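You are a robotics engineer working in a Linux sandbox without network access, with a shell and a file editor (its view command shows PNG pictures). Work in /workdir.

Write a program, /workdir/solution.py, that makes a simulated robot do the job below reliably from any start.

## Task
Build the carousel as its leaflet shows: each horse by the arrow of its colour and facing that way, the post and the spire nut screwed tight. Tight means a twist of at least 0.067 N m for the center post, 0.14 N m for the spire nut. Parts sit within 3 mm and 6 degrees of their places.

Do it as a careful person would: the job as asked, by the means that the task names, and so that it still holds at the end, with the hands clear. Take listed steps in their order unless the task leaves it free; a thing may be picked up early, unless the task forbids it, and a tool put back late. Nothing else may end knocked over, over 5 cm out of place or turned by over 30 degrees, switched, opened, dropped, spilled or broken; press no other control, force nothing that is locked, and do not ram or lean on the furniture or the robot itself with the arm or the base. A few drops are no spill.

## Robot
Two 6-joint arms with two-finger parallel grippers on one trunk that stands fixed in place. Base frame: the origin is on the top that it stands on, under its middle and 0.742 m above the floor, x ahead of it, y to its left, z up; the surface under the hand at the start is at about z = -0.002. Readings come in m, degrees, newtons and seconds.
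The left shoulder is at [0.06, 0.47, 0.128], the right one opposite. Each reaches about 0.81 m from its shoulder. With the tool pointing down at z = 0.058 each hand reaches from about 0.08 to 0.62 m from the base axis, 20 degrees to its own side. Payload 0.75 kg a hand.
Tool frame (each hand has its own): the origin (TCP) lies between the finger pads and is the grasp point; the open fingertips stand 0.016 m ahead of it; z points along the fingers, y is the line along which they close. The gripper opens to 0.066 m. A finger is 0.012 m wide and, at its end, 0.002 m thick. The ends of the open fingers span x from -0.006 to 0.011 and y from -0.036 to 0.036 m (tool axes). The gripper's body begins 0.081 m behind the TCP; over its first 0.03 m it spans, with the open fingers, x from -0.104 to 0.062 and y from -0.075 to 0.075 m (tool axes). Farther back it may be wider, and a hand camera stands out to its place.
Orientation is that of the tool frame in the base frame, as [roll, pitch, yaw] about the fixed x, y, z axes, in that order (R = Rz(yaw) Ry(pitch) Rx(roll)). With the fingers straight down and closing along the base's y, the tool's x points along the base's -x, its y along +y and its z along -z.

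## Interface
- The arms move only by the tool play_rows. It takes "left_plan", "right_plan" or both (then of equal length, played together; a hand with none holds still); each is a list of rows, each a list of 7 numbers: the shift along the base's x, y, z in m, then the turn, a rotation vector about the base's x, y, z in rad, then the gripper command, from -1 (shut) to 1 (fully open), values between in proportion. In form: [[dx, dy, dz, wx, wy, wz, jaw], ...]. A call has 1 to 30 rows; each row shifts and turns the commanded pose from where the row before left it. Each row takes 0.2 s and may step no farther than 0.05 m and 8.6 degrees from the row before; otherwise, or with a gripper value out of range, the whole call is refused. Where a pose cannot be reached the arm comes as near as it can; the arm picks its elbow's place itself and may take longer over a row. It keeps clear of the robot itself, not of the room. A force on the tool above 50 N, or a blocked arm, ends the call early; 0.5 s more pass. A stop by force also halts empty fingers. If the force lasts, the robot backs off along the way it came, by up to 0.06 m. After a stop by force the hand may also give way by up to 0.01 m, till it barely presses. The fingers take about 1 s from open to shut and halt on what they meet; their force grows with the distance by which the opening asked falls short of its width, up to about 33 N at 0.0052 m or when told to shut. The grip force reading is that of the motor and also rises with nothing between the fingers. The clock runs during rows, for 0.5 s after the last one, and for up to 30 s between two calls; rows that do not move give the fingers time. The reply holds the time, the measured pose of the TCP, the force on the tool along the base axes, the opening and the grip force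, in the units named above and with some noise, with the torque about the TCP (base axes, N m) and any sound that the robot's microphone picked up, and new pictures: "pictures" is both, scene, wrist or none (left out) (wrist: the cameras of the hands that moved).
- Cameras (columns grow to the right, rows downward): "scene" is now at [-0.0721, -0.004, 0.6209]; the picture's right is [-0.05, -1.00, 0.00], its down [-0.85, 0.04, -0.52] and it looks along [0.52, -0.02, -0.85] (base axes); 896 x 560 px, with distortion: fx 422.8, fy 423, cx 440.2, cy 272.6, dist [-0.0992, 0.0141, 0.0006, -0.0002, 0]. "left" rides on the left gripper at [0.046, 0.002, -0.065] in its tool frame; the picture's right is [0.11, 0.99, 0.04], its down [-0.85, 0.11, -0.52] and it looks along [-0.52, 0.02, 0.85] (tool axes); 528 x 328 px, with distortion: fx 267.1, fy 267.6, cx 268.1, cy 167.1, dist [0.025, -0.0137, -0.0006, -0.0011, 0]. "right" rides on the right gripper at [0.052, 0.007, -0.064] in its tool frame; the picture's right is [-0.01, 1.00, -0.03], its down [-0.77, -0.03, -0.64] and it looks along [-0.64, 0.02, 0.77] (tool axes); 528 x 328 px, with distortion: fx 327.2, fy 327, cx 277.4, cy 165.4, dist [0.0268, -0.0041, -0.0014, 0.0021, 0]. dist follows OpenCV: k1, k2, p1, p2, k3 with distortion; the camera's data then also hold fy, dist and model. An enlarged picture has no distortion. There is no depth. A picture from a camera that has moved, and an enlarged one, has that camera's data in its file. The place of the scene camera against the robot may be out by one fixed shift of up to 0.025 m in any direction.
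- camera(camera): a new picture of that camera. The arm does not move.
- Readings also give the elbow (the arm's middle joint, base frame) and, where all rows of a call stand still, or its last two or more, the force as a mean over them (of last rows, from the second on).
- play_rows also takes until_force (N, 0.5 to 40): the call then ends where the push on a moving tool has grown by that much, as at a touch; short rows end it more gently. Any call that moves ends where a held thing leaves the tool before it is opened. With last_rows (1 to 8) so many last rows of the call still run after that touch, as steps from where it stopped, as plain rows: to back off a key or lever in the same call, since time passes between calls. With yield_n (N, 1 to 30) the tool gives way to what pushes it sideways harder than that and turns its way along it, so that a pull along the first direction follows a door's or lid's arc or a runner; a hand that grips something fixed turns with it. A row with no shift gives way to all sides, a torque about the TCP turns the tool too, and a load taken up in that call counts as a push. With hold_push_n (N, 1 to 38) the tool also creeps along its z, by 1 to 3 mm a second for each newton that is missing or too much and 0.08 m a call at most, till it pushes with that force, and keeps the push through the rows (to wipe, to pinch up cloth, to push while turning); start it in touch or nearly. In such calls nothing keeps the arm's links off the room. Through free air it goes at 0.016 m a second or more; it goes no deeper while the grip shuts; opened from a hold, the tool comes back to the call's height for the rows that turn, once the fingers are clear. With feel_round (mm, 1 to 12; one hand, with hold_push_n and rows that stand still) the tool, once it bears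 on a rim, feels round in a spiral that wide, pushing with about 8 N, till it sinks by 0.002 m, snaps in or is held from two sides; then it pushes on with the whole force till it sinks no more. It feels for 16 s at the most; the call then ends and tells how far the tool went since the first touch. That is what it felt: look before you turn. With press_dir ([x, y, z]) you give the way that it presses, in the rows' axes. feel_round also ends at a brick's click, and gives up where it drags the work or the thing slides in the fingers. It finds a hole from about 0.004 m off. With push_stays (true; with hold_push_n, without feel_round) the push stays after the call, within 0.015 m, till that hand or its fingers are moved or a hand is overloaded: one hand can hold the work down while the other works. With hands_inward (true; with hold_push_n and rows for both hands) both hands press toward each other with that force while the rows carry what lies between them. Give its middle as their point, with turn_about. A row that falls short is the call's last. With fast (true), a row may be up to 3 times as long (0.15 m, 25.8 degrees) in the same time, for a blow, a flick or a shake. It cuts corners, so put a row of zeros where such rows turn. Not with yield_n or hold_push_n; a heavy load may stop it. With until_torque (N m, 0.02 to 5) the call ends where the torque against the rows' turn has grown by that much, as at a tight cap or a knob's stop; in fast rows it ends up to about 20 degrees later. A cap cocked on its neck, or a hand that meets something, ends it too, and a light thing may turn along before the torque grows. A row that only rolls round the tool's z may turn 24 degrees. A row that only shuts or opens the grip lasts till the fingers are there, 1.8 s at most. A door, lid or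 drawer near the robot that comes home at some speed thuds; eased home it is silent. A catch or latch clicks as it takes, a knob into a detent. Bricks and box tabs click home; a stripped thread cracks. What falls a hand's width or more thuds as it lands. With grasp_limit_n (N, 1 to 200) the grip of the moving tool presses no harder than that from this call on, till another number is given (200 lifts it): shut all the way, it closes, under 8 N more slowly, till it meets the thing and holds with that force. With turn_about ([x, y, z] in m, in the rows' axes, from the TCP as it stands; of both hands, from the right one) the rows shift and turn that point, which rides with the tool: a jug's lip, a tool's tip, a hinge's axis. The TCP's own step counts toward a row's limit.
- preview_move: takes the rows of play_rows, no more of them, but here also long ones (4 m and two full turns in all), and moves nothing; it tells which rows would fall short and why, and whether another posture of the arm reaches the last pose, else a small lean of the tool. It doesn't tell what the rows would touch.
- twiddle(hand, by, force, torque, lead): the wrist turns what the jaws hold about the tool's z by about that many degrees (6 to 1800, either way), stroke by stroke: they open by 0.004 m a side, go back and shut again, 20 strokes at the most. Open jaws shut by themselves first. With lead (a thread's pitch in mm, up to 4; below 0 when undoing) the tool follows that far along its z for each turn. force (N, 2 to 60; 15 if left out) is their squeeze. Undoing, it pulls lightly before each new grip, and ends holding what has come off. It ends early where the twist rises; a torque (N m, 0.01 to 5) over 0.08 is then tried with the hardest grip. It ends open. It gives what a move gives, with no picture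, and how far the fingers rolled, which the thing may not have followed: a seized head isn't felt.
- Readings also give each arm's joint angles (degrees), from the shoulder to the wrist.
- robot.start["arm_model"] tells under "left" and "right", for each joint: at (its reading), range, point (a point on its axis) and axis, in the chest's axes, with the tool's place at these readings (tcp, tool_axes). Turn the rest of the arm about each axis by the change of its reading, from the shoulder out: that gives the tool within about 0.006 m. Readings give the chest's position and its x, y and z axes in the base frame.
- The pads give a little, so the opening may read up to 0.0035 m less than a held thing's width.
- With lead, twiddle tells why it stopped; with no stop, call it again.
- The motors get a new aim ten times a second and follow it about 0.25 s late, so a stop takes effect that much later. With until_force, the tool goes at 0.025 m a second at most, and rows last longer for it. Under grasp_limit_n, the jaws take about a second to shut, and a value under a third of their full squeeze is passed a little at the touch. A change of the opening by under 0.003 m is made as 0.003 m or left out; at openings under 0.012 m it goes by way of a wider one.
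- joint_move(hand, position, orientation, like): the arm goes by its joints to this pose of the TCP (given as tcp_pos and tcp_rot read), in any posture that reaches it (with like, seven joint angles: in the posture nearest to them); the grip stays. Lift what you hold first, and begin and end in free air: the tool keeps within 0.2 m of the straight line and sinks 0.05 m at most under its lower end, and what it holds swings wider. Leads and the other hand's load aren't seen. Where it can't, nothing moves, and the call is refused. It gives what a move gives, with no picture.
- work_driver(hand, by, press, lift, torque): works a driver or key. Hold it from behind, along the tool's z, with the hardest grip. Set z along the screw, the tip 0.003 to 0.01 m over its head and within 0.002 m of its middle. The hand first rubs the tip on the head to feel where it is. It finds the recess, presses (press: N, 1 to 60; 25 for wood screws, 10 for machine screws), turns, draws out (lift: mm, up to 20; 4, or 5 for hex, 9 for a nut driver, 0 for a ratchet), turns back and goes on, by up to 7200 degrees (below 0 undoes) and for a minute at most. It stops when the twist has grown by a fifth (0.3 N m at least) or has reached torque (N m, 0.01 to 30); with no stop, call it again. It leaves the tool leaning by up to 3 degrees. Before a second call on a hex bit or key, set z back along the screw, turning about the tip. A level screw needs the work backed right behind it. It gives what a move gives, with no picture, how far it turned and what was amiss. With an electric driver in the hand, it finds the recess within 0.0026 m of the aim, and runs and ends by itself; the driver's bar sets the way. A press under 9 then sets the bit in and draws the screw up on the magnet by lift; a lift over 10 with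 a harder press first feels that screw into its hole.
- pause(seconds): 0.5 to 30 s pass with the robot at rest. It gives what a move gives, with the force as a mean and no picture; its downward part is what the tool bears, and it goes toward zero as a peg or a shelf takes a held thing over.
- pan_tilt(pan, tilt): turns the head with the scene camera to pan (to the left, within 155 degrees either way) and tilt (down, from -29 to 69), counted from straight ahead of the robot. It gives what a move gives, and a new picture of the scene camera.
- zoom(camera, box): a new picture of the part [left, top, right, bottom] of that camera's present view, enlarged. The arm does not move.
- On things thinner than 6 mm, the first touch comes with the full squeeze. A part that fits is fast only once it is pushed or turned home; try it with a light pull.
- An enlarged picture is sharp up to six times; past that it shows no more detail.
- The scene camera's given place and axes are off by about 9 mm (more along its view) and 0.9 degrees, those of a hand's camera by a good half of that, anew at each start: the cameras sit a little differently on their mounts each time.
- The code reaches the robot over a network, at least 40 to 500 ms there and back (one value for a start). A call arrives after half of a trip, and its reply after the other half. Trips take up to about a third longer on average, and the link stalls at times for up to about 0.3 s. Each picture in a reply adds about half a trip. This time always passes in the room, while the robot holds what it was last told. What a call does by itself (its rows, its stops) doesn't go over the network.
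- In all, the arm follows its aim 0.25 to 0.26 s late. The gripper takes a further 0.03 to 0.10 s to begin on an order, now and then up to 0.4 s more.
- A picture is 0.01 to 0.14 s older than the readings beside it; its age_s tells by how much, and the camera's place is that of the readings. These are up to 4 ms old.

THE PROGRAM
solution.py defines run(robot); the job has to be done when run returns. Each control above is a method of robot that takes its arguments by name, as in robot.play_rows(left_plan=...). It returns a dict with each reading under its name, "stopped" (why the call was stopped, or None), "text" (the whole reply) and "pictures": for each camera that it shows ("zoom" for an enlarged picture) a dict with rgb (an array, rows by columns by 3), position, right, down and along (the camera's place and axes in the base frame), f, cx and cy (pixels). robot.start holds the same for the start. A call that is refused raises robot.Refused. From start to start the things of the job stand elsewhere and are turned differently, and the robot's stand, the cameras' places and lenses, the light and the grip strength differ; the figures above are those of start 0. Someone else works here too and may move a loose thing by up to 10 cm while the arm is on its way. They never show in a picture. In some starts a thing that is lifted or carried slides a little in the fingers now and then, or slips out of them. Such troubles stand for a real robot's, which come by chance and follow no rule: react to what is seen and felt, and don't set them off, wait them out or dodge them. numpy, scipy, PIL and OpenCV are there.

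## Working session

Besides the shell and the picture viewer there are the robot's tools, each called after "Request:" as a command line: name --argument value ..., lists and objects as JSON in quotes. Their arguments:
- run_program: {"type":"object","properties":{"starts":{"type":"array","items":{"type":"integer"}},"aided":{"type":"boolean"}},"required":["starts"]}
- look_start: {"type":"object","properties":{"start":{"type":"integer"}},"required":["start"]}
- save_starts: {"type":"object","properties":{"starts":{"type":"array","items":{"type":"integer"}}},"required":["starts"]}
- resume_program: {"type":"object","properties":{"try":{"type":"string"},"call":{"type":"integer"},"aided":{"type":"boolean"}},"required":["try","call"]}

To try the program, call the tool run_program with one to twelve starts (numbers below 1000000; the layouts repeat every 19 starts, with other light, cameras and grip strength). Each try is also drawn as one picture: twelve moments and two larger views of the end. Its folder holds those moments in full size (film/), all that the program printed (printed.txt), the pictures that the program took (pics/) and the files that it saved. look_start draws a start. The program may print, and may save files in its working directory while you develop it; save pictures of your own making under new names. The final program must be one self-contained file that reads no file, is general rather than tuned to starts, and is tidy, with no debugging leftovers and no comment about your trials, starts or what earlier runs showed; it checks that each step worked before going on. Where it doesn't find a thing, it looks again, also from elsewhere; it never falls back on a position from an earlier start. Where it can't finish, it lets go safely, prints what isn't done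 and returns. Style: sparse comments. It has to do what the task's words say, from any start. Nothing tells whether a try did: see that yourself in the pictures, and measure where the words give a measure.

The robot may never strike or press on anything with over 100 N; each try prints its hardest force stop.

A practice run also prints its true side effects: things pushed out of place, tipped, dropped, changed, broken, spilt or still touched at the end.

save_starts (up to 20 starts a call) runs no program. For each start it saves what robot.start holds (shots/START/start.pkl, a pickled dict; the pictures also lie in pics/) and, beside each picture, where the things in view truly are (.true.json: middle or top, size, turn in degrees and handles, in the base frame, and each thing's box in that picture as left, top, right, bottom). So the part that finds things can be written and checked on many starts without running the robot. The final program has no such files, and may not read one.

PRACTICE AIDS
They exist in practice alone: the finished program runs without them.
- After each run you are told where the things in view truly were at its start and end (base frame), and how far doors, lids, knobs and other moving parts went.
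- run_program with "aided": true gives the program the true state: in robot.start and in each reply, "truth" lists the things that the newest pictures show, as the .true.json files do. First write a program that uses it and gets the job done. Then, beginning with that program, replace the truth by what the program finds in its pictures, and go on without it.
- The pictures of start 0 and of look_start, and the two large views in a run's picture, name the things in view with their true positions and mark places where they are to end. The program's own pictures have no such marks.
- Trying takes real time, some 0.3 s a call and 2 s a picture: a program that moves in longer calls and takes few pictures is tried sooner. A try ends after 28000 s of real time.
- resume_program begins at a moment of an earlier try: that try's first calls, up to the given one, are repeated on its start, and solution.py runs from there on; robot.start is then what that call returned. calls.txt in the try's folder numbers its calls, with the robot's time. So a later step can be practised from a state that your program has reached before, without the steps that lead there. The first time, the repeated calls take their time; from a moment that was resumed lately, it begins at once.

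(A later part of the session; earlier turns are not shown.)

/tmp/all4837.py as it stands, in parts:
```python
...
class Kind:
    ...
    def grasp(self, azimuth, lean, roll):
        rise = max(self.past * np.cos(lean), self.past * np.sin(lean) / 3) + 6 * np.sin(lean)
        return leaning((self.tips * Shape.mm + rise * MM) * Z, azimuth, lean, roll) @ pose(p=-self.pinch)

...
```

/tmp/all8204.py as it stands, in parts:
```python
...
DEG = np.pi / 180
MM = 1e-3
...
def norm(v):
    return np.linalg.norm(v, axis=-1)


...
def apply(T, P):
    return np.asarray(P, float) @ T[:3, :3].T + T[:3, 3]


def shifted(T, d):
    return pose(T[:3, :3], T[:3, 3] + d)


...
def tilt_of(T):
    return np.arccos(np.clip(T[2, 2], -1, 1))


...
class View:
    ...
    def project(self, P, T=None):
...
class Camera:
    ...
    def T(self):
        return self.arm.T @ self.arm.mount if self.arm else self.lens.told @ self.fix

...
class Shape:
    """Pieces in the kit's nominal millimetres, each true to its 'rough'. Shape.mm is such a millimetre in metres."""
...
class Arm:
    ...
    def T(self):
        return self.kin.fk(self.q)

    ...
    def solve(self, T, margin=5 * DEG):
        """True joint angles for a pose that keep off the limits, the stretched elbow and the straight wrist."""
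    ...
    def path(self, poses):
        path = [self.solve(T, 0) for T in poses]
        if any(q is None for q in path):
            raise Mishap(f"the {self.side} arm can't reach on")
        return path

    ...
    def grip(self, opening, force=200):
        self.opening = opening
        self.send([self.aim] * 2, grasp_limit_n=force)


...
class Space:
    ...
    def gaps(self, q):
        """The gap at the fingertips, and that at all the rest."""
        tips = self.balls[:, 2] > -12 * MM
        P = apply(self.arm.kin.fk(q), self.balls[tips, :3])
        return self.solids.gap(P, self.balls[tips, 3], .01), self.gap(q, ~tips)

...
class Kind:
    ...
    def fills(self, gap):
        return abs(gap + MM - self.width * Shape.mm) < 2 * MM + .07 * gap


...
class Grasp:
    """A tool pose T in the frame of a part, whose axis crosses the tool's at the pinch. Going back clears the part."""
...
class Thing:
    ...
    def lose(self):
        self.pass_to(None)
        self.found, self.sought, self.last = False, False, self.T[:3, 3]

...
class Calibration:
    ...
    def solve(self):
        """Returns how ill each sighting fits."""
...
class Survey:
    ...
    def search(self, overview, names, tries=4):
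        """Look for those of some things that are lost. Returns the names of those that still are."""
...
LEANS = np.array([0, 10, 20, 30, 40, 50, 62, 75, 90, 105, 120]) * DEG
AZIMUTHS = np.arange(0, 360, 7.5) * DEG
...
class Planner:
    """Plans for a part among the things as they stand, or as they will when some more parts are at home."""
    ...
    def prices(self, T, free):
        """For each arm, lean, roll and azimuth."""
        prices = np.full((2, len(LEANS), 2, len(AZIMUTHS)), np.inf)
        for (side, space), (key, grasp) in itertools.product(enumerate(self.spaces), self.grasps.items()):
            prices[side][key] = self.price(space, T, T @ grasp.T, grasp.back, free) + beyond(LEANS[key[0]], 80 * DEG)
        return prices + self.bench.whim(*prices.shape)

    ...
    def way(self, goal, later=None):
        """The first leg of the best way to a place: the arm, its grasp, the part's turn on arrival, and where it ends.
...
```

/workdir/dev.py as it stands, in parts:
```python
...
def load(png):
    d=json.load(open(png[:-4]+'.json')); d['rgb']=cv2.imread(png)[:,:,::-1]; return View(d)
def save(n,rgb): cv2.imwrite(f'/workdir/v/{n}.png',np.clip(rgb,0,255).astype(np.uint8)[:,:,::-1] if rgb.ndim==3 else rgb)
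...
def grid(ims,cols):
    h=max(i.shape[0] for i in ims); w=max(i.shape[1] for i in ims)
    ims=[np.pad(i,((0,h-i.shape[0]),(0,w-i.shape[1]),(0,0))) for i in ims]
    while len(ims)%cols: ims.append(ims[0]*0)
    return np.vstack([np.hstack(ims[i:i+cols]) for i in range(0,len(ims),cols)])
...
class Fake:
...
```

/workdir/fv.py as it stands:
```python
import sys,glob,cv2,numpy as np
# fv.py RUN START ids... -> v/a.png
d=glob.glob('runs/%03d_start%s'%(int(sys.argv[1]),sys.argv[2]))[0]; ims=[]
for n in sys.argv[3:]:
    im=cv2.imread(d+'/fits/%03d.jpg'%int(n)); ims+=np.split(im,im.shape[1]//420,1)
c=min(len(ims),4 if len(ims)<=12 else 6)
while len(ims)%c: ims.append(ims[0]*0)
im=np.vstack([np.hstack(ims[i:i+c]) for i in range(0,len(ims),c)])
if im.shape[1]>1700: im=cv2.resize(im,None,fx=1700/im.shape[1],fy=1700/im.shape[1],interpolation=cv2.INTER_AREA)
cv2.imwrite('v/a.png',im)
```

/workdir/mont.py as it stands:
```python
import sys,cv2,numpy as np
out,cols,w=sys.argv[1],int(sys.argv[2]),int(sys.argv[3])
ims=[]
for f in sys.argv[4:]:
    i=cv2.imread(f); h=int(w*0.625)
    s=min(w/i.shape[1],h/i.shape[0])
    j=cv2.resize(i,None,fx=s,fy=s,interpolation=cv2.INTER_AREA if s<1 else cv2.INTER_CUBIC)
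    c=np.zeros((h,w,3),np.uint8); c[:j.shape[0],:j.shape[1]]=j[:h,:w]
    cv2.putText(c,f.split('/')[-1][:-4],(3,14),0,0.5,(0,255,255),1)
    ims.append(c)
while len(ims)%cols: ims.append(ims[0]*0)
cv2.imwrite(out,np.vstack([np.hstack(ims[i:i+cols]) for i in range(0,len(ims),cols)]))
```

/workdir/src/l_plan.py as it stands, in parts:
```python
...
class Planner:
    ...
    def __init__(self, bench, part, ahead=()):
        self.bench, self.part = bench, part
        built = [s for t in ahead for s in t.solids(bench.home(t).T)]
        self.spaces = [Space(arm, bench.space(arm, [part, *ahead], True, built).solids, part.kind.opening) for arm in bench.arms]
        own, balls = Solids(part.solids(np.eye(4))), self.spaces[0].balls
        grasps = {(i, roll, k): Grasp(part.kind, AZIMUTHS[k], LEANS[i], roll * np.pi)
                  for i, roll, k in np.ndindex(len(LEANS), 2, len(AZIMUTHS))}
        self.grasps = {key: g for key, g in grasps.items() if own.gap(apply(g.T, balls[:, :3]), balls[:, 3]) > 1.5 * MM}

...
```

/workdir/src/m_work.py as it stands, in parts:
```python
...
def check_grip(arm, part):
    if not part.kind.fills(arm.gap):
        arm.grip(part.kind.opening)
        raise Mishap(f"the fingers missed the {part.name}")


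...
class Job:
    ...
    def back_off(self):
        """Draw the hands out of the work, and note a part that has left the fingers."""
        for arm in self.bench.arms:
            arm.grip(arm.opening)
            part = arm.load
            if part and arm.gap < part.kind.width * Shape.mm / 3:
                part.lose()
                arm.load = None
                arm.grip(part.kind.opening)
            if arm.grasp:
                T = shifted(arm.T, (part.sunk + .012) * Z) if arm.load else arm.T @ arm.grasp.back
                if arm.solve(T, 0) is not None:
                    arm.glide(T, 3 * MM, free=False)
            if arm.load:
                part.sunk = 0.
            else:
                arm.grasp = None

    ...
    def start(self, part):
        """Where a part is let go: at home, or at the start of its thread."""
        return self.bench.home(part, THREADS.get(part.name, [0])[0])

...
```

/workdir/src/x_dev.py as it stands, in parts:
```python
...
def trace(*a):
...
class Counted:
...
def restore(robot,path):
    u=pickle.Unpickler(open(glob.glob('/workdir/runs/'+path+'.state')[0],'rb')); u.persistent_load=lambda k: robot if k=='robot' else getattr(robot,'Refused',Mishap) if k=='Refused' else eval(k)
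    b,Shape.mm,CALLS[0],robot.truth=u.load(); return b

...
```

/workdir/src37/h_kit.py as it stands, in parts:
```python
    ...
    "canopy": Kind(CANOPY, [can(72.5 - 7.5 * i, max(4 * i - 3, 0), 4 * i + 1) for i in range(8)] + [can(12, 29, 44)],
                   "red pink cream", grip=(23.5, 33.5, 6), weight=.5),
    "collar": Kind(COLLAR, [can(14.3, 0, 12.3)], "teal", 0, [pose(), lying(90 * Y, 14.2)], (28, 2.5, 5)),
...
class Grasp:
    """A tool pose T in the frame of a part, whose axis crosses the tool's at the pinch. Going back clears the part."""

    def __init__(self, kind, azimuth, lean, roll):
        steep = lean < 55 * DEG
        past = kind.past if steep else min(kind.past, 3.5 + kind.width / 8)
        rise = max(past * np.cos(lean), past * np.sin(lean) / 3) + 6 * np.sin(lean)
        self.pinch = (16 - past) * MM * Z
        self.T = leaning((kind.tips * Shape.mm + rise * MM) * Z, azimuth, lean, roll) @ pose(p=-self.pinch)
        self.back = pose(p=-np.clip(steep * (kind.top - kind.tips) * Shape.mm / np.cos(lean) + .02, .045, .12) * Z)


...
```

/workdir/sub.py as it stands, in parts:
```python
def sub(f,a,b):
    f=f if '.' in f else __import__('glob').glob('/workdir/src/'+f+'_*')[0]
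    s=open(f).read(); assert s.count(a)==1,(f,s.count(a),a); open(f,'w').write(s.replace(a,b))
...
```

View /workdir/v/a.png

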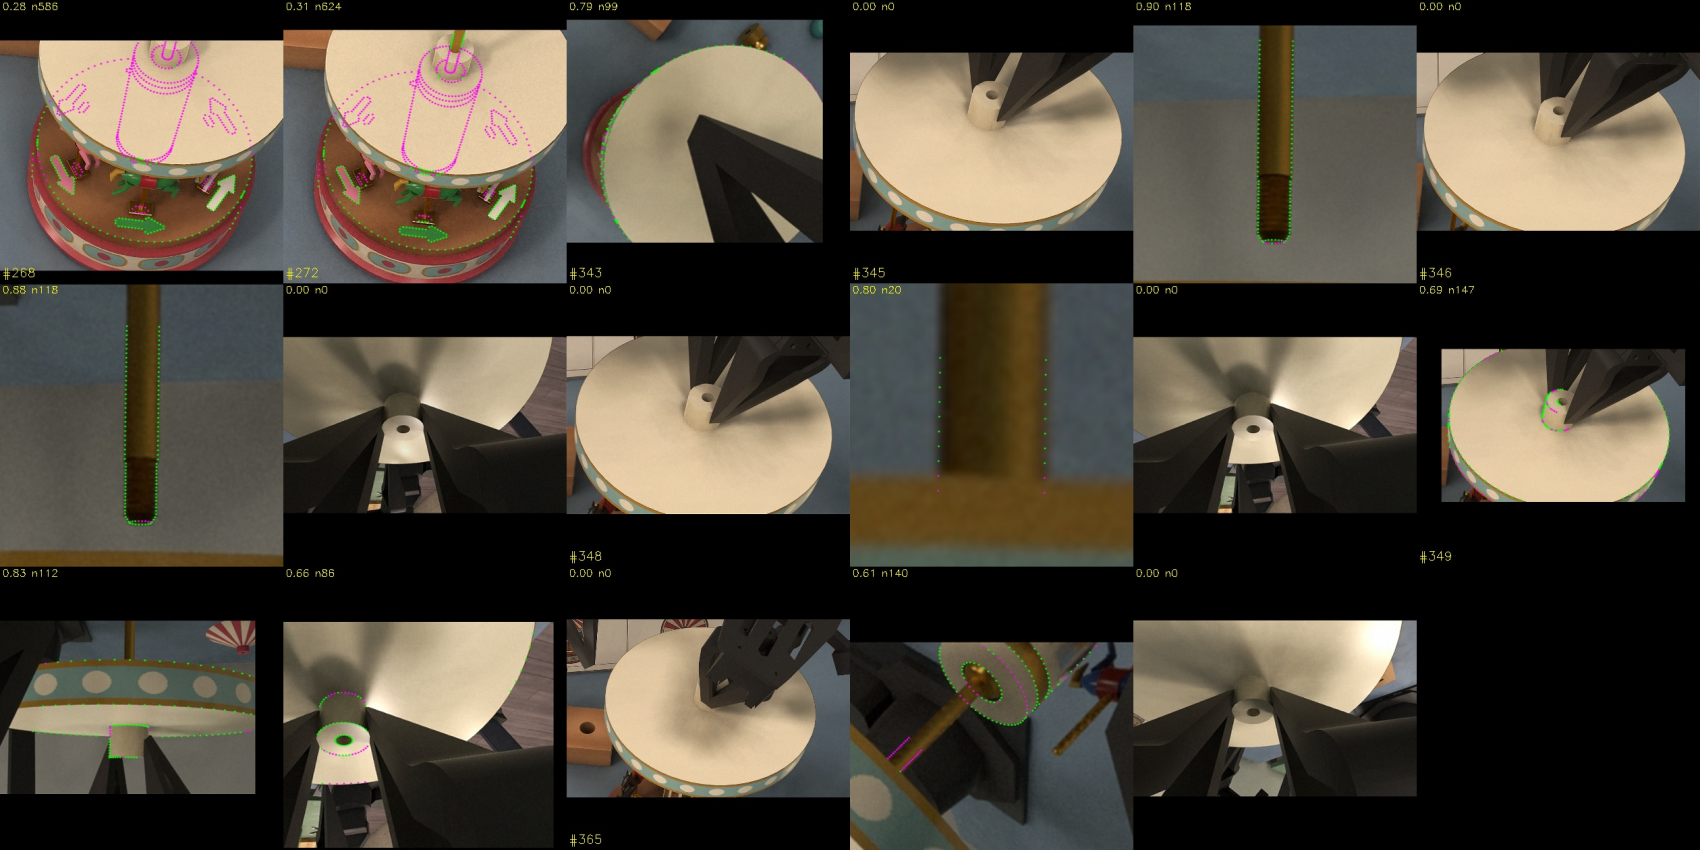

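```bash
cd /workdir && cp -r src src38 && cat sub.py && cat dev.py | head -70 && cat src/e_fit.py
```

```text
def sub(f,a,b):
    f=f if '.' in f else __import__('glob').glob('/workdir/src/'+f+'_*')[0]
    s=open(f).read(); assert s.count(a)==1,(f,s.count(a),a); open(f,'w').write(s.replace(a,b))
def cut(f,a,z,b):
    f=f if '.' in f else __import__('glob').glob('/workdir/src/'+f+'_*')[0]
    s=open(f).read(); i=s.index(a); j=s.index(z,i+1) if z else len(s); open(f,'w').write(s[:i]+b+s[j:])
import glob,pickle,json,sys,os,time
open('/tmp/all%d.py'%os.getppid(),'w').write(_src:=''.join(open(_f).read() for _f in sorted(glob.glob('/workdir/src/[a-x]_*.py')))); exec(compile(_src,'/tmp/all%d.py'%os.getppid(),'exec'))
np.set_printoptions(precision=2,suppress=True,linewidth=200)
def load(png):
    d=json.load(open(png[:-4]+'.json')); d['rgb']=cv2.imread(png)[:,:,::-1]; return View(d)
def save(n,rgb): cv2.imwrite(f'/workdir/v/{n}.png',np.clip(rgb,0,255).astype(np.uint8)[:,:,::-1] if rgb.ndim==3 else rgb)
def rundir(n=None,s="*"):
    return sorted(glob.glob('/workdir/runs/*'))[-1] if n is None else glob.glob(f'/workdir/runs/{int(n):03d}_start{s}')[0]
def ortho(v,o,ex,ey,xr,yr,k=5,grid=10):
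    xs=np.arange(xr[0]*k,xr[1]*k)/k; ys=np.arange(yr[1]*k,yr[0]*k,-1)/k
    P=np.array(o)+MM*(xs[None,:,None]*ex+ys[:,None,None]*ey)
    im=v.sample(v.project(P)).astype(np.uint8).copy(); o=im.copy()
    for i,x in enumerate(xs):
        if x%grid==0: cv2.line(o,(i,0),(i,9999),(0,255,255)); cv2.putText(im,'%d'%x,(i+2,10),0,.35,(255,255,0))
    for i,y in enumerate(ys):
        if y%grid==0: cv2.line(o,(0,i),(9999,i),(0,255,255)); cv2.putText(im,'%d'%y,(0,i-2),0,.35,(255,255,0))
    return (im*.75+o*.25).astype(np.uint8)
def grid(ims,cols):
    h=max(i.shape[0] for i in ims); w=max(i.shape[1] for i in ims)
    ims=[np.pad(i,((0,h-i.shape[0]),(0,w-i.shape[1]),(0,0))) for i in ims]
    while len(ims)%cols: ims.append(ims[0]*0)
    return np.vstack([np.hstack(ims[i:i+cols]) for i in range(0,len(ims),cols)])
OFFLINE=True
def log(n=None,s="*"):
    L=pickle.load(open(rundir(n,s)+'/log.pkl','rb'))
    for e in L:
        v=object.__new__(View); v.__dict__.update(e['view']); e['view']=v
    return L
class Fake:
    Refused=Exception
    def __init__(s,n):
        s.start=pickle.load(open(f'/workdir/shots/{n}/start.pkl','rb')); s.truth={}
        for f in glob.glob(f'/workdir/shots/{n%19+19}/pics/*.true.json')+glob.glob(f'/workdir/shots/{n}/pics/*.true.json'):
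            for t in json.load(open(f))['things']: s.truth[t['name']]=t
def view_of(r): return View(list(r['pictures'].values())[0])
def plot(series,w=560,h=330,title=''):
    im=np.full((h,w,3),255,np.uint8); A=np.vstack([np.c_[x,y] for x,y in series]); lo,hi=A.min(0),A.max(0)+1e-9
    for k,(x,y) in enumerate(series):
        p=((np.c_[x,y]-lo)/(hi-lo)*[w-20,-(h-40)]+[10,h-15]).astype(np.int32); c=[(0,0,255),(255,0,0),(0,150,0),(200,0,200),(0,150,150),(150,150,0)][k%6]
        cv2.polylines(im,[p],False,c,1,cv2.LINE_AA)
        for a in p: cv2.circle(im,tuple(map(int,a)),2,c,-1)
    cv2.putText(im,'%s x %.2f..%.2f y %.2f..%.2f'%(title,lo[0],hi[0],lo[1],hi[1]),(5,15),0,.45,(0,0,0))
    return im
def side(e,xr,yr,k,g=10,ex=None,o=None):
    v=e['view']; T=e.get('T',e.get('tool')); o=T[:3,3] if o is None else o; s=e['mm']/MM; z=T[:3,2]*np.sign(T[2,2])
    ex=unit(np.cross(z,v.eye-o)) if ex is None else ex
    return ortho(v,o,ex*s,z*s,xr,yr,k,g)
def hs(*ims):
    h=max(i.shape[0] for i in ims); return np.hstack([np.pad(i,((0,h-i.shape[0]),(0,4),(0,0))) for i in ims])
def vs(*ims):
    w=max(i.shape[1] for i in ims); return np.vstack([np.pad(i,((0,4),(0,w-i.shape[1]),(0,0))) for i in ims])
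def silhouette(v,solids,k=1):
    W,H=v.size; px=np.stack(np.meshgrid(np.arange(0,W,2),np.arange(0,H,2)),-1).astype(float); P=(v.eye+1.2*v.rays(px)).reshape(-1,3); S=Solids(solids)
    m=np.concatenate([S.block(p,v.eye) for p in np.array_split(P,20)]).reshape(px.shape[:2]).astype(np.uint8)
    im=cv2.resize((255*(v.rgb/255.)**.55).astype(np.uint8),None,fx=k,fy=k); m=cv2.resize(m,im.shape[1::-1],interpolation=cv2.INTER_NEAREST)
    cv2.drawContours(im,cv2.findContours(m,cv2.RETR_LIST,cv2.CHAIN_APPROX_NONE)[0],-1,(0,255,0),1); return im
import re
def fits(n,s):
    d=rundir(n,s); F=pickle.load(open(d+'/fits.pkl','rb'))
    for l in open(d+'/trace.txt'):
        m=re.match(r'c(\d+) +(.*?) \[#(\d+)',l)
        if m and int(m[3]) in F: F[int(m[3])].update(call=int(m[1]),tag=m[2])
    return F
def views(f):
    out=[]; Shape.mm=f['mm']
    for d in f['views']:
        v=object.__new__(View); v.__dict__.update(d); v.rgb=cv2.imdecode(d['rgb'],1)[:,:,::-1].copy(); out.append(v)
    return out
def wire(n,s): return pickle.load(open(rundir(n,s)+'/wire.pkl','rb'))


# ---------------------------------------------------------------- fitting shapes to pictures

class Sight:
    """The edges of one shape as one view should show them."""

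    def __init__(self, shape, T, view, hidden=None):
        self.view = view
        P, D, rough = shape.edges(T, view.eye)
        keep = view.inside(view.project(apply(T, P)), 3) & (apply(inv(view.T) @ T, P)[:, 2] > .02)
        if hidden and keep.any():
            keep[keep] = ~hidden(apply(T, P[keep]), view)
        keep &= keep.sum() > min(.1 * len(P), 15)
        self.P, self.D, self.rough = P[keep], D[keep], rough[keep]
        self.px_per_m = view.f[0] / max(norm(apply(T, P.mean(0)) - view.eye), .02) if len(P) else 1.

    def lay(self, T):
        px = self.view.project(apply(T, self.P))
        along = unit(self.view.project(apply(T, self.P + 1e-4 * self.D)) - px)
        return px, along[:, ::-1] * [1, -1]

    def probe(self, T, reach):
        """Collect the picture's edges that cross each point's normal within reach pixels."""
        self.px, self.n = self.lay(T)
        t = np.arange(-np.ceil(reach) - 1, np.ceil(reach) + 1.1, .5)
        e = edge_strength(self.view.sample(self.px[:, None] + t[:, None] * self.n[:, None], gradients(self.view)),
                          self.n[:, None])
        a, b, c = e[:, :-2], e[:, 1:-1], e[:, 2:]
        peak = (b > a) & (b >= c) & (b > .4 * ndimage.maximum_filter1d(b, 13, axis=1))
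        best = np.argsort(-b * peak, 1)[:, :4]
        place = t[1:-1] + .25 * (a - c) / np.minimum(a - 2 * b + c, -1e-9) * peak
        self.at = np.take_along_axis(place, best, 1)
        self.clear = np.take_along_axis(clearness(b) * peak, best, 1)

    def pull(self, T, sigma):
        """Each point's distance to its likely edge, the weight of that, and its change with a nudge of T."""
        W = apply(T, self.P)
        px = self.view.project(W)
        r = self.at - np.sum((px - self.px) * self.n, 1)[:, None]
        w = self.clear * np.exp(-.5 * (r / sigma) ** 2)
        total = w.sum(1) + 1e-9
        g = np.stack([np.sum((self.view.project(W + 1e-5 * e) - px) * self.n, 1) / 1e-5 for e in np.eye(3)], 1)
        return (w * r).sum(1) / total, np.minimum(total, 1), np.c_[g, np.cross(W - T[:3, 3], g)]


def gradients(view, shrink=1):
    """The colour structure tensor of a view, in units of its grain."""
    cache = view.__dict__.setdefault("tensors", {})
    if shrink not in cache:
        image = np.sqrt(view.rgb.astype(np.float32) + 8)
        if shrink > 1:
            image = cv2.resize(image, None, fx=1 / shrink, fy=1 / shrink, interpolation=cv2.INTER_AREA)
        image = cv2.GaussianBlur(image, (0, 0), .7)
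        image = 2 * image - image.mean(2, keepdims=True)
        gx, gy = cv2.Scharr(image, -1, 1, 0) / 32, cv2.Scharr(image, -1, 0, 1) / 32
        tensor = np.dstack([(gx * gx).sum(2), (gx * gy).sum(2), (gy * gy).sum(2)])
        cache[shrink] = tensor / np.float32(np.median(tensor[..., 0] + tensor[..., 2]) + .03 ** 2)
    return cache[shrink]


def edge_strength(tensor, n):
    x, y = n[..., 0], n[..., 1]
    across = tensor[..., 0] * x * x + 2 * tensor[..., 1] * x * y + tensor[..., 2] * y * y
    return np.sqrt(np.maximum(across - 2.5 * (tensor[..., 0] + tensor[..., 2] - across), 0))


def clearness(strength):
    return strength ** 3 / (strength ** 3 + 2.5 ** 3)


def edge_maps(view, shrink):
    """For twelve directions, how clearly an edge of that direction runs near each pixel."""
    cache = view.__dict__.setdefault("maps", {})
    if shrink not in cache:
        maps = []
        for i in range(12):
            e = edge_strength(gradients(view, shrink), heading(i * np.pi / 12).astype(np.float32))
            e = cv2.GaussianBlur(clearness(e / 1.5), (0, 0), 1)
            maps.append(e - .7 * cv2.GaussianBlur(e, (0, 0), 5))
        cache[shrink] = np.array(maps)
    return cache[shrink]


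def slide(sight, T, reach, shrink):
    """Scores of the shape's outline shifted over the picture by up to reach shrunk pixels."""
    maps = edge_maps(sight.view, shrink)
    px, n = sight.lay(T)
    bins = np.round(np.arctan2(n[:, 1], n[:, 0]) * 12 / np.pi).astype(int) % 12
    score = np.zeros((2 * reach + 1,) * 2, np.float32)
    for (x, y), k in zip(np.round((px + .5) / shrink - .5).astype(int) - reach, bins):
        part = maps[k, max(y, 0):max(y + 2 * reach + 1, 0), max(x, 0):max(x + 2 * reach + 1, 0)]
        score[max(-y, 0):, max(-x, 0):][:part.shape[0], :part.shape[1]] += part
    return score / max(len(px), 1)


def stiffness(shift, turn, axes=np.eye(3)):
    """Inverse covariance of a nudge from its standard deviations along the given axes."""
    A = np.kron(np.eye(2), axes)
    return A @ np.diag(np.r_[np.ones(3) * shift, np.ones(3) * turn] ** -2.) @ A.T


class Fit:
    """The pose of a shape that suits its edges in the views, and a prior belief, best.

    Each view may be out of place as its slack allows; shifts tells by how much the shape seems moved in it."""

    def __init__(self, shape, T, views, prior, reach, hidden, start=None, shifts=0):
        self.T = T if start is None else start
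        self.shifts = np.zeros((len(views), 3)) + shifts
        belief = block_diag(prior, *[np.linalg.inv(v.slack) for v in views])
        for stages in ((1, .5), (.2, 0)):
            self.sights = [Sight(shape, shifted(self.T, d), v, hidden) for v, d in zip(views, self.shifts)]
            used = [(i, s) for i, s in enumerate(self.sights) if len(s.P) > 5]
            for stage in stages:
                for i, s in used:
                    s.wide = np.maximum(np.maximum(stage * reach / 2, s.rough) * s.px_per_m, 1.2)
                    s.probe(shifted(self.T, self.shifts[i]), 2.5 * s.wide.max())
                for k in (1, 1, .8, .7, .7):
                    H, g = belief.copy(), belief @ np.r_[offset(self.T, T), -self.shifts.ravel()]
                    for i, s in used:
                        r, s.weight, J = s.pull(shifted(self.T, self.shifts[i]), k * s.wide[:, None])
                        J, columns = np.c_[J, J[:, :3]], np.r_[0:6, 6 + 3 * i:9 + 3 * i]
                        W = s.weight / (1 + (s.rough * s.px_per_m) ** 2 + (k * s.wide) ** 2)
                        H[np.ix_(columns, columns)] += J.T @ (J * W[:, None])
                        g[columns] += J.T @ (W * r)
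                    step = np.linalg.solve(H, g)
                    self.T, self.shifts = nudged(self.T, step), self.shifts + step[6:].reshape(-1, 3)
        self.spread = np.linalg.inv(H)[:6, :6]
        self.slacks = [np.linalg.inv(H[i:i + 3, i:i + 3]) for i in range(6, len(H), 3)]
        self.supports = np.array([s.weight.sum() if len(s.P) > 5 else 0. for s in self.sights])
        self.shares = self.supports / [max(len(s.P), 1) for s in self.sights]
        self.support = self.supports.sum()
        self.count = sum(len(s.P) for s in self.sights)
        self.share = self.support / max(self.count, 1)
        d = np.r_[offset(T, self.T), self.shifts.ravel()]
        self.strain = d @ belief @ d
        self.merit = self.share * self.support - .1 * self.strain


def seek(shape, T, view, prior, reach, grain, variants=None, hidden=None, tries=3):
    """Search one view for the shape within reach of T, with edges blurred to grain, and fit the best finds."""
    finds = []
    for V in variants or [T]:
        sight = Sight(shape, V, view, hidden)
        if len(sight.P) > 10:
            shrink = int(np.clip(round(grain * view.f[0] / norm(T[:3, 3] - view.eye)), 1, 8))
            cells = int(reach * sight.px_per_m / shrink) + 1
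            score = slide(sight, V, cells, shrink)
            middle = apply(V, sight.P.mean(0))
            peaks = np.argwhere(score == ndimage.maximum_filter(score, 7))
            for y, x in sorted(peaks, key=lambda p: -score[tuple(p)])[:tries]:
                ray = view.rays(view.project(middle) + (np.array([x, y]) - cells) * shrink)
                across = (np.eye(3) - np.outer(ray, ray)) / (.1 * MM) ** 2
                step = np.linalg.solve(across + prior[:3, :3], across @ (view.eye - middle))
                finds.append((score[y, x], shifted(V, step)))
    finds.sort(key=lambda f: -f[0])
    starts = [V for score, V in finds[:tries] if score >= .7 * finds[0][0]] or [T]
    return max((Fit(shape, T, [view], prior, 3 * grain, hidden, V) for V in starts), key=lambda f: f.merit)


def agree(shape, T, views, prior, hidden, plain=.55, variants=None):
    """Fit a shape to several views. A view that doesn't plainly bear the fit out is searched for a better start."""
    fit = Fit(shape, T, views, prior, 4 * MM, hidden)
    loose = block_diag(np.eye(3) / (6 * MM) ** 2, prior[3:, 3:])
    for i, view in enumerate(views):
        if len(fit.sights[i].P) > 25 and fit.shares[i] < max(plain, .75 * fit.shares.max()):
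            alone = seek(shape, T, view, loose, .012, MM, variants, hidden, 2)
            if alone.share > max(fit.shares[i] + .06, .4):
                shifts, middle = fit.shifts.copy(), alone.sights[0].P.mean(0)
                shifts[i] = apply(alone.T, middle) + alone.shifts[0] - apply(fit.T, middle)
                fit = max(fit, Fit(shape, T, views, prior, 4 * MM, hidden, alone.T),
                          Fit(shape, T, views, prior, 3 * MM, hidden, fit.T, shifts), key=lambda f: f.merit)
    return fit
```

```bash
cd /workdir && python3 - <<'E'
from sub import *
sub('h','''Going back clears the part."""

    def __init__(self, kind, azimuth, lean, roll):
        steep = lean < 55 * DEG
        past = kind.past if steep else min(kind.past, 3.5 + kind.width / 8)
''','''Going back clears the part.

    Under a lying part's axis the fingertips have only so many millimetres of room."""

    def __init__(self, kind, azimuth, lean, roll, room=np.inf):
        steep, self.opening = lean < 55 * DEG, kind.opening
        past = kind.past if steep else min(kind.past, 3.5 + kind.width / 8)
        past = np.clip((room - 2 - 6 * abs(np.cos(lean))) / (np.sin(lean) + 1e-6), 0, past)
''')
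sub('h','grip=(23.5, 33.5, 6)','grip=(23.5, 35, 6)')
sub('l','''        grasps = {(i, roll, k): Grasp(part.kind, AZIMUTHS[k], LEANS[i], roll * np.pi)
''','''        room = (apply(part.T, part.kind.tips * Shape.mm * Z)[2] - bench.table) / MM if tilt_of(part.T) > 1 else np.inf
        grasps = {(i, roll, k): Grasp(part.kind, AZIMUTHS[k], LEANS[i], roll * np.pi, room)
''')
sub('m','''            arm.grip(arm.opening)
            part = arm.load
            if part and arm.gap < part.kind.width * Shape.mm / 3:
                part.lose()
                arm.load = None
                arm.grip(part.kind.opening)
            if arm.grasp:
''','''            arm.grip(arm.opening)
            part = arm.load
            if part and arm.gap < part.kind.width * Shape.mm / 3:
                part.lose()
                arm.load = None
            if arm.grasp and not arm.load:
                arm.grip(arm.grasp.opening)
            if arm.grasp:
''')
sub('m','''    if not part.kind.fills(arm.gap):
        arm.grip(part.kind.opening)
''','''    if not part.kind.fills(arm.gap):
''')
E
ls runs/038_start20/*.state runs/038_start27/*.state runs/038_start24/*.state runs/038_start19/*.state | xargs -n1 basename | tr '\n' ' '
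cat > t.py <<'E'
from dev import *
import dev
for s,m,name in ((20,'m418','green horse'),(27,None,'white horse'),(24,None,'post')):
    m=m or sorted(os.path.basename(f)[:-6] for f in glob.glob(f'runs/038_start{s}/m[0-9][0-9][0-9].state'))[1]
    j=restore(Counted(Fake(s)),f'038_start{s}/{m}'); b=j.bench; p=b.things[name]; b.failures=0
    print(s,m,p.T[:3,3]*1000,tilt_of(p.T)/DEG,b.table*1000,p.T[:3,2],p.T[:3,1])
    P=Planner(b,p); a=P.prices(p.T,0)
    print([ (k[0],int(round(LEANS[k[1]]/DEG)),k[2],k[3]*7.5,round(a[tuple(k)],1)) for k in np.argwhere(a<99)])
    t=time.time(); print(P.way(j.start(p)) is not None,time.time()-t)
E
python3 t.py
```

```text
cal.state m117.state m131.state m145.state m156.state m162.state m97.state cal.state m397.state m418.state m424.state m430.state m436.state m442.state post.state cal.state m111.state m117.state m123.state m129.state m135.state m97.state black.state blue.state cal.state green.state m589.state m607.state m613.state m619.state m625.state m631.state pink.state post.state yellow.state 20 m418 [241.97 117.12   3.38] 88.01514988870844 -1.3783868258344725 [0.36 0.93 0.03] [-0.02 -0.03  1.  ]
[]
False 17.50803828239441
27 m607 [ 150.54 -191.46   -4.28] 87.00911430929574 -9.899541881420838 [ 0.91 -0.4   0.05] [ 0.04 -0.03 -1.  ]
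[]
False 21.878199100494385
24 m117 [426.81  34.05   2.77] 90.69041586234636 -4.78526063354056 [-0.96  0.27 -0.01] [-0.27 -0.96 -0.  ]
[]
False 5.048893451690674
```

```bash
cd /workdir && cat > t.py <<'E'
from dev import *
import dev
for s,m,name in ((20,'m418','green horse'),(27,'m607','white horse'),(24,'m117','post')):
    j=restore(Counted(Fake(s)),f'038_start{s}/{m}'); b=j.bench; p=b.things[name]; b.failures=0
    print(s,m,p.T[:3,3]*1000,tilt_of(p.T)/DEG,b.table*1000,p.T[:3,2],p.T[:3,1],b.things['base'].T[:3,3])
    P=Planner(b,p)
    for key,g in P.grasps.items():
        tool=p.T@g.T
        if abs(tool[2,1])<.07 and tool[2,2]<-.4:
          for sp in P.spaces:
            qs=[sp.arm.solve(T) for T in (tool,shifted(tool,.015*Z),tool@g.back)]
            if qs[0] is not None: print('  ',sp.arm.side,round(LEANS[key[0]]/DEG),key[1],[None if q is None else np.round(np.array(sp.gaps(q))*1000) for q in qs])
E
python3 t.py; python3 mont.py v/a.png 3 600 runs/038_start20/film/*11* runs/038_start27/film/*11* runs/038_start24/film/*11*; ls runs/038_start20/film
```

```text
20 m418 [241.97 117.12   3.38] 88.01514988870844 -1.3783868258344725 [0.36 0.93 0.03] [-0.02 -0.03  1.  ] [0.33 0.   0.06]
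   left 30 0 [array([-12., -23.]), array([-9., -8.]), array([10.,  1.])]
   left 30 1 [array([-12.,  -6.]), array([-9., -0.]), array([10., 21.])]
   left 40 0 [array([-12.,  -6.]), array([-9.,  1.]), array([10., 30.])]
   left 40 1 [array([-12.,  -6.]), array([-9.,  1.]), array([10., 29.])]
   left 50 0 [array([-12.,  -7.]), array([-9.,  1.]), array([10., 25.])]
   left 50 1 [array([-12.,  -7.]), array([-9.,  2.]), array([10., 26.])]
   left 62 0 [array([-12.,  -6.]), array([-9.,  2.]), array([10., 24.])]
   left 62 1 [array([-12.,  -6.]), array([-9.,  2.]), array([10., 24.])]
   left 75 0 [array([-12.,  -4.]), array([-9., 10.]), array([10., 32.])]
   left 75 1 [array([-12.,  -4.]), array([-9., 11.]), array([10., 33.])]
27 m607 [ 150.54 -191.46   -4.28] 87.00911430929574 -9.899541881420838 [ 0.91 -0.4   0.05] [ 0.04 -0.03 -1.  ] [ 0.28 -0.09  0.05]
   right 30 0 [array([-11., -20.]), array([ 2., -5.]), array([10.,  4.])]
   right 30 1 [array([-11., -15.]), array([ 2., -3.]), array([10., 18.])]
   right 40 0 [array([-9., -1.]), array([ 1., 14.]), array([10., 30.])]
   right 40 1 [array([-9., -1.]), array([ 1., 14.]), array([10., 30.])]
   right 50 0 [array([-7.,  4.]), array([ 1., 19.]), array([10., 42.])]
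   right 50 1 [array([-7.,  4.]), array([ 1., 19.]), array([10., 40.])]
   right 62 0 [array([-7., 10.]), array([ 2., 17.]), array([10., 31.])]
   right 62 1 [array([-7., 10.]), array([ 2., 16.]), array([10., 29.])]
   right 75 0 [array([-6.,  5.]), array([3., 9.]), array([10., 17.])]
   right 75 1 [array([-6.,  3.]), array([3., 8.]), array([10., 17.])]
24 m117 [426.81  34.05   2.77] 90.69041586234636 -4.78526063354056 [-0.96  0.27 -0.01] [-0.27 -0.96 -0.  ] [ 0.31 -0.04  0.05]
   left 30 0 [array([ -0., -32.]), array([ -0., -23.]), array([-3.,  4.])]
   left 30 1 [array([ -0., -24.]), array([ -0., -20.]), array([-3.,  4.])]
   left 40 0 [array([ -1., -21.]), array([ -1., -20.]), array([-1.,  7.])]
   right 40 0 [array([ -1., -21.]), array([ -1., -20.]), None]
   left 40 1 [array([ -1., -19.]), array([ -1., -17.]), array([-1.,  7.])]
   right 40 1 [array([ -1., -19.]), array([ -1., -17.]), None]
   left 50 0 [array([ -1., -19.]), array([ -1., -10.]), array([5., 8.])]
   right 50 0 [array([ -1., -19.]), array([ -1., -10.]), None]
   left 50 1 [array([ -1., -17.]), array([ -1., -16.]), array([5., 8.])]
   right 50 1 [array([ -1., -17.]), array([ -1., -16.]), None]
   left 62 0 [array([ -2., -10.]), array([-2., -2.]), array([9., 6.])]
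   right 62 0 [array([ -2., -10.]), array([-2., -2.]), array([9., 6.])]
   left 62 1 [array([ -2., -15.]), array([ -2., -11.]), array([ 9., -9.])]
   right 62 1 [array([ -2., -15.]), array([ -2., -11.]), array([ 9., -9.])]
   left 75 0 [array([ -2., -10.]), array([-2., -2.]), array([ 8., 16.])]
   right 75 0 [array([ -2., -10.]), array([-2., -2.]), None]
   left 75 1 [array([ -2., -10.]), array([-2., -2.]), array([8., 9.])]
   right 75 1 [array([ -2., -10.]), array([-2., -2.]), None]
   left 90 0 [array([-2., -8.]), array([-2., -3.]), array([ 6., 17.])]
   left 90 1 [array([-2., -8.]), array([-2., -3.]), array([ 6., 17.])]
   left 105 0 [array([-2., -8.]), array([-2., -3.]), array([ 7., 15.])]
   left 105 1 [array([-2., -8.]), array([-2., -3.]), array([ 7., 15.])]
   left 120 0 [array([-2., -7.]), array([-2., -3.]), None]
   left 120 1 [array([-2., -7.]), array([-2., -3.]), None]
00_0s.png
01_39s.png
02_73s.png
03_136s.png
04_206s.png
05_289s.png
06_450s.png
07_587s.png
08_729s.png
09_800s.png
10_890s.png
11_1021s.png
```

```bash
cd /workdir && cat > t.py <<'E'
from dev import *
ims=[]
for s,c in ((19,(.29,.12,0)),(20,(.255,.155,0)),(21,(.13,.21,0.02)),(24,(.35,.05,0)),(25,(.4,-.1,0)),(27,(.187,-.2,0))):
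    fs=[f for f in sorted(glob.glob(f'runs/038_start{s}/pics/*_scene.png'),key=lambda f:int(os.path.basename(f).split('_')[0]))]
    v=load(fs[-1]); u=v.project(np.array(c)).astype(int); r=110 if s!=25 else 200
    im=np.pad(v.rgb,((300,300),(300,300),(0,0)))[u[1]+300-r:u[1]+300+r,u[0]+300-r:u[0]+300+r]
    ims.append(cv2.resize(im,(480,480),interpolation=cv2.INTER_CUBIC))
save('a',grid(ims,3))
E
python3 t.py
```

```text
(no output)
```

View /workdir/v/a.png

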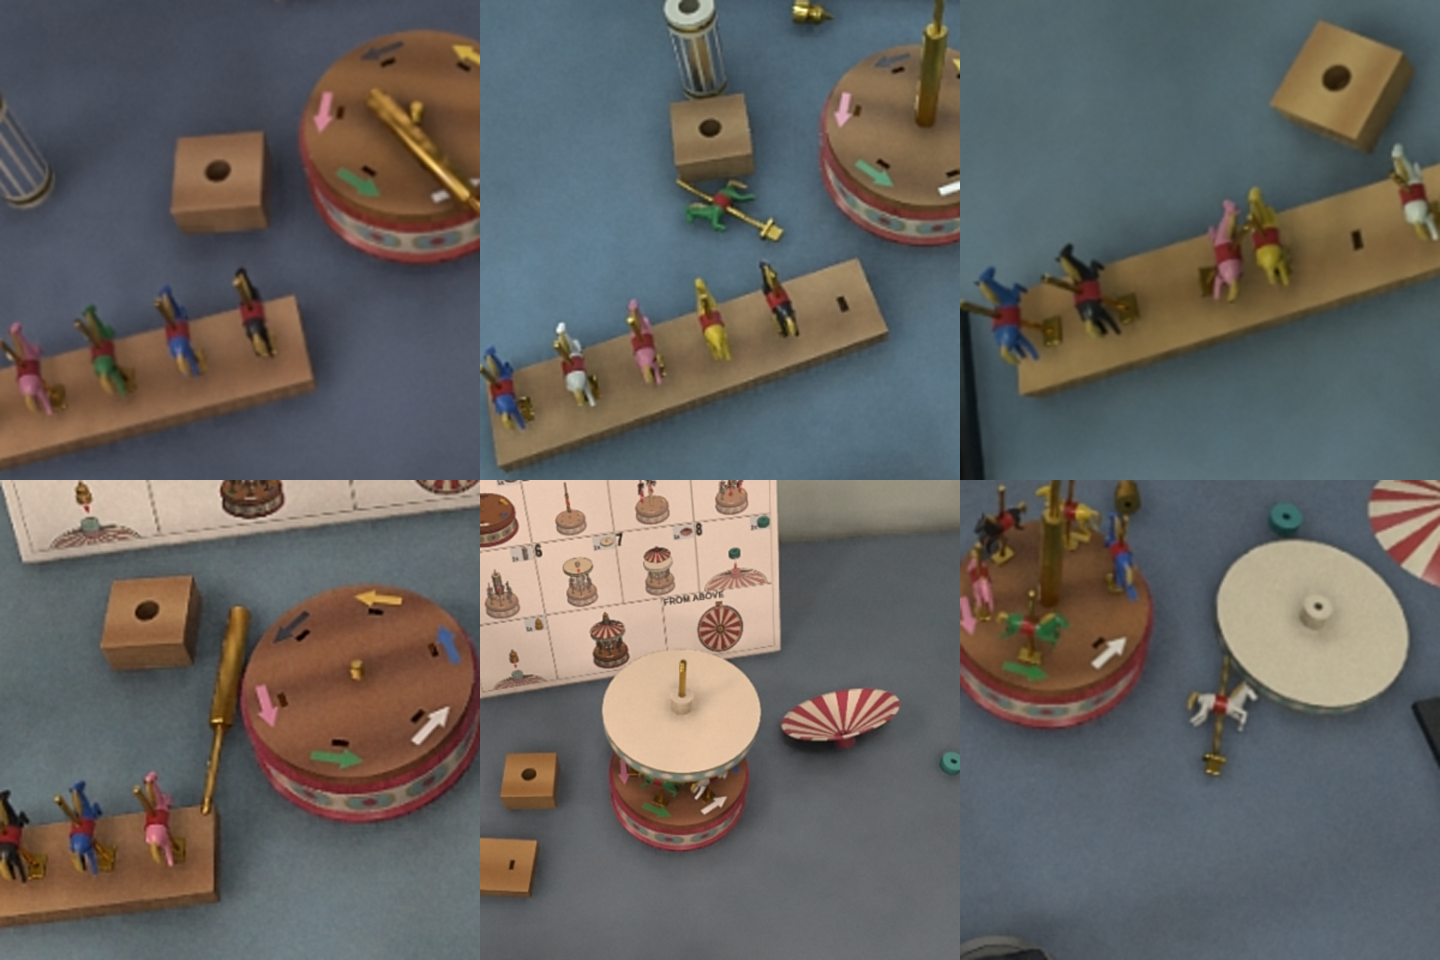

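```bash
cd /workdir && cat > sl.py <<'E'
import glob,re,sys,numpy as np
n=0
for f in sorted(glob.glob('runs/0%s_*/trace.txt'%sys.argv[1])):
    first=False;name=''
    for l in open(f):
        if ' plan ' in l: name=l.split()[2]
        if '  gap ' in l and 'turn' not in l: first=True
        if 'DROP' in l: first=False
        if ' gauge ' in l and first:
            first=False; n+=1
            d=np.array(re.search(r'\] \[(.*?)\]',l)[1].split(),float)
            if np.linalg.norm(d[:3])>3.5 or np.linalg.norm(d[3:5])>2.5: print(f[5:-10],name,l[:l.index(' at ')].replace('  ',' '))
print(n)
E
python3 sl.py '3[3-8]'
```

```text
033_start0 post c98  gauge [#52 0.91 0.76 0.79 n271 st1] [-1.44 0.96 -3.74 0.55 -0.18 0.01]
033_start2 post c97  gauge [#52 0.83 0.78 0.70 n304 st1] [-0.46 -0.27 3.75 -0.09 0.03 -0. ]
033_start2 green c295  gauge [#117 0.53 0.59 0.52 n432 st2] [ 0.07 1.81 5.39 -0.33 0.06 1.59]
033_start2 pink c340  gauge [#136 0.52 0.57 0.42 n270 st1] [-1.02 -3.85 6.06 -1.16 0.17 3.2 ]
033_start2 black c398  gauge [#157 0.57 0.56 0.63 n391 st1] [-5.75 4.62 6.37 -0.37 -0.1 -0.95]
033_start2 yellow c453  gauge [#179 0.51 0.43 0.29 n317 st0] [-1.84 -4.03 2.05 0.  1.15 2.45]
033_start2 blue c556  gauge [#218 0.57 0.52 0.52 n422 st1] [-0.12 -1.79 4.5  0.22 -0.23 0.19]
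033_start2 white c602  gauge [#238 0.57 0.52 0.47 n354 st1] [-0.62 0.7  3.95 -0.05 -0.28 1.73]
033_start33 post c103  gauge [#54 0.05 0.67 0.86 n218 st1] [ 2.69 -1.24 -2.67 -0.83 0.13 0.01]
033_start33 green c398  gauge [#149 0.57 0.62 0.64 n417 st1] [-1.6 -4.05 -0.09 -0.38 0.25 -0.46]
033_start9 post c101  gauge [#52 0.80 0.85 0.85 n272 st0] [-1.34 -1.89 3.82 0.99 -0.71 0. ]
033_start9 green c283  gauge [#105 0.50 0.72 0.57 n305 st1] [-3.02 3.31 8.62 2.46 0.76 11.7 ]
033_start9 pink c352  gauge [#129 0.64 0.55 0.00 n266 st3] [-2.94 -2.47 3.05 -0.93 0.78 -3.65]
034_start9 disc c714  gauge [#274 0.75 0.80 0.62 n311 st20] [-1.9 -0.6 -3.47 -1.28 -0.14 -0.01]
035_start3 nut c764  gauge [#307 0.68 0.78 0.71 n302 st4] [ 1.76 -1.07 0.9 -2.72 0.22 0. ]
035_start8 black c410  gauge [#177 0.64 0.59 0.00 n350 st28] [ 1.04 12.93 1.61 8.41 -1.64 9.5 ]
037_start13 post c107  gauge [#56 0.81 0.83 0.81 n264 st6] [ 0.36 -3.65 0.45 0.07 -0.44 -0. ]
037_start13 black c406  gauge [#166 0.57 0.55 0.62 n369 st2] [ 1.44 3.7 -0.1 -0.54 -0.34 0.55]
037_start13 nut c769  gauge [#296 0.78 0.73 0.73 n312 st5] [ 3.86 -2.75 -0.8 -0.09 0.15 -0. ]
037_start15 blue c477  gauge [#202 0.55 0.51 0.54 n403 st2] [ 0.92 -2.13 2.66 -0.5 -0.15 1.1 ]
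037_start4 white c636  gauge [#261 0.00 0.59 0.54 n222 st9] [-0.53 -0.97 -6.24 -0.51 0.44 8.7 ]
037_start4 disc c739  gauge [#299 0.75 0.87 0.74 n208 st8] [-0.47 1.41 -1.91 2.8  1.79 0.01]
038_start26 nut c887  gauge [#342 0.75 0.68 0.65 n284 st2] [ 1.76 -2.56 1.85 -0.21 -0.11 0. ]
038_start27 blue c537  gauge [#221 0.62 0.58 0.55 n435 st7] [-0.5 -4.84 -2.04 -2.83 0.41 1.49]
038_start31 post c126  gauge [#60 0.81 0.82 0.78 n335 st14] [ -1.   0.16 -12.75  0.12  0.39  0.01]
038_start31 pink c382  gauge [#167 0.64 0.59 0.63 n432 st6] [-2.43 -2.23 -4.98 -1.87 1.05 2.14]
352
```

```bash
cd /workdir; awk '{c=substr($1,2)+0} c>=97 && c<=160' runs/038_start19/trace.txt | cut -c1-150; python3 fv.py 038 19 58 59 60 61 62 63
```

```text
c97 MISHAP the post has left the fingers
c106   spun [#55 0.84 n210 st0] 0.84 -0.00
c107   match base [#56 0.83 n300 st0] [327.68  14.69  59.39] yaw 18
c107   arrows [5 1 2 3 4 5] [1.82 0.63 0.92 0.7  1.21 1.17] 0
c108   match holder [#57 0.04 n9 st0] [300.24 185.14  -1.29] yaw 87
c108   suggest holder 0.72 [320.66 156.7   14.3 ]
c109   match holder [#58 0.67 n149 st0] [321.53 158.67  -1.29] yaw 88
c110   match post [#59 0.02 n4 st0] [320.46 159.09   4.79] yaw 88
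c111   match post [#60 0.19 n40 st0] [330.88   9.37  64.07] yaw 19
c111   suggest post 0.44 [456.15  32.29  60.18]
c112   match post [#61 0.27 n43 st1] [413.27  29.54  -1.29] yaw -0
c112   suggest post 0.43 [436.01  30.26  60.18]
c113   match post [#62 0.51 n77 st0] [400.75  29.27  -1.29] yaw 0
c113 plan post 0.33 left lean 20 
c117   locate [#63 0.06 0.40 n68 st4] [ 2.68 -0.25  0.95  0.95  0.34 -0.  ] [-2.74  2.76 -1.93]
c117 MISHAP the post isn't where it was
c122   spun [#64 0.84 n210 st0] 0.84 -0.00
c123   match base [#65 0.83 n299 st0] [327.68  14.7   59.39] yaw 18
c123   arrows [5 1 2 3 4 5] [1.81 0.63 0.91 0.7  1.25 1.18] 0
c124   match post [#66 0.03 n5 st0] [319.85 158.93   4.67] yaw 88
c125   match post [#67 0.19 n40 st0] [331.25   9.34  64.12] yaw 19
c125   suggest post 0.44 [456.15  32.29  60.18]
c126   match post [#68 0.25 n41 st0] [422.06  29.81  -1.29] yaw -0
c126   suggest post 0.43 [436.01  30.26  60.18]
c127   match post [#69 0.52 n78 st0] [400.74  29.25  -1.29] yaw 0
c127 plan post 0.46 left lean 30 
c131   locate [#70 0.15 0.53 n65 st6] [-9.06 -0.34 -1.06  0.66 -1.35 -0.  ] [ 0.33 -3.44  1.02]
c131 MISHAP the post isn't where it was
c136   spun [#71 0.84 n210 st0] 0.84 0.00
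c137   match base [#72 0.83 n299 st0] [327.68  14.7   59.39] yaw 18
c137   arrows [5 1 2 3 4 5] [1.79 0.64 0.91 0.71 1.21 1.16] 0
c138   match post [#73 0.03 n5 st0] [320.38 158.84   4.7 ] yaw 88
c139   match post [#74 0.18 n39 st0] [326.54   9.23  63.72] yaw 19
c139   suggest post 0.44 [456.15  32.29  60.18]
c140   match post [#75 0.23 n39 st0] [420.74  29.78  -1.29] yaw -0
c140   suggest post 0.43 [436.01  30.26  60.18]
c141   match post [#76 0.51 n76 st0] [400.74  29.28  -1.29] yaw 0
c141 plan post 0.70 left lean 30 
c145   locate [#77 0.16 0.00 n24 st3] [-3.81 -4.15 -0.43 -1.75 -0.4  -0.  ] [0. 0. 0.]
c145 MISHAP the post isn't where it was
c150   spun [#78 0.84 n210 st0] 0.84 0.02
c151   match base [#79 0.83 n300 st0] [327.63  14.69  59.39] yaw 18
c151   arrows [0 1 2 5 4 5] [1.62 0.63 0.9  2.08 1.22 1.08] 0
c152   match post [#80 0.02 n4 st0] [320.6  159.18   4.8 ] yaw 88
c153   match post [#81 0.14 n30 st0] [326.27  19.09  63.88] yaw 18
c153   suggest post 0.16 [225.76 -40.94  60.18]
c154   match post [#82 0.21 n46 st0] [226.05 -47.8   -1.29] yaw 0
c154   suggest post 0.41 [248.32   7.77 120.87]
c155   match post [#83 0.14 n30 st0] [244.07  13.69  59.39] yaw -0
c155   suggest post 0.39 [318.88  36.83  68.1 ]
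c156   match post [#84 0.68 n158 st0] [343.94  43.17  65.61] yaw 29
c156 MISHAP no hand can bring the post to its place
c160   spun [#85 0.94 n211 st0] 0.94 -0.01
```

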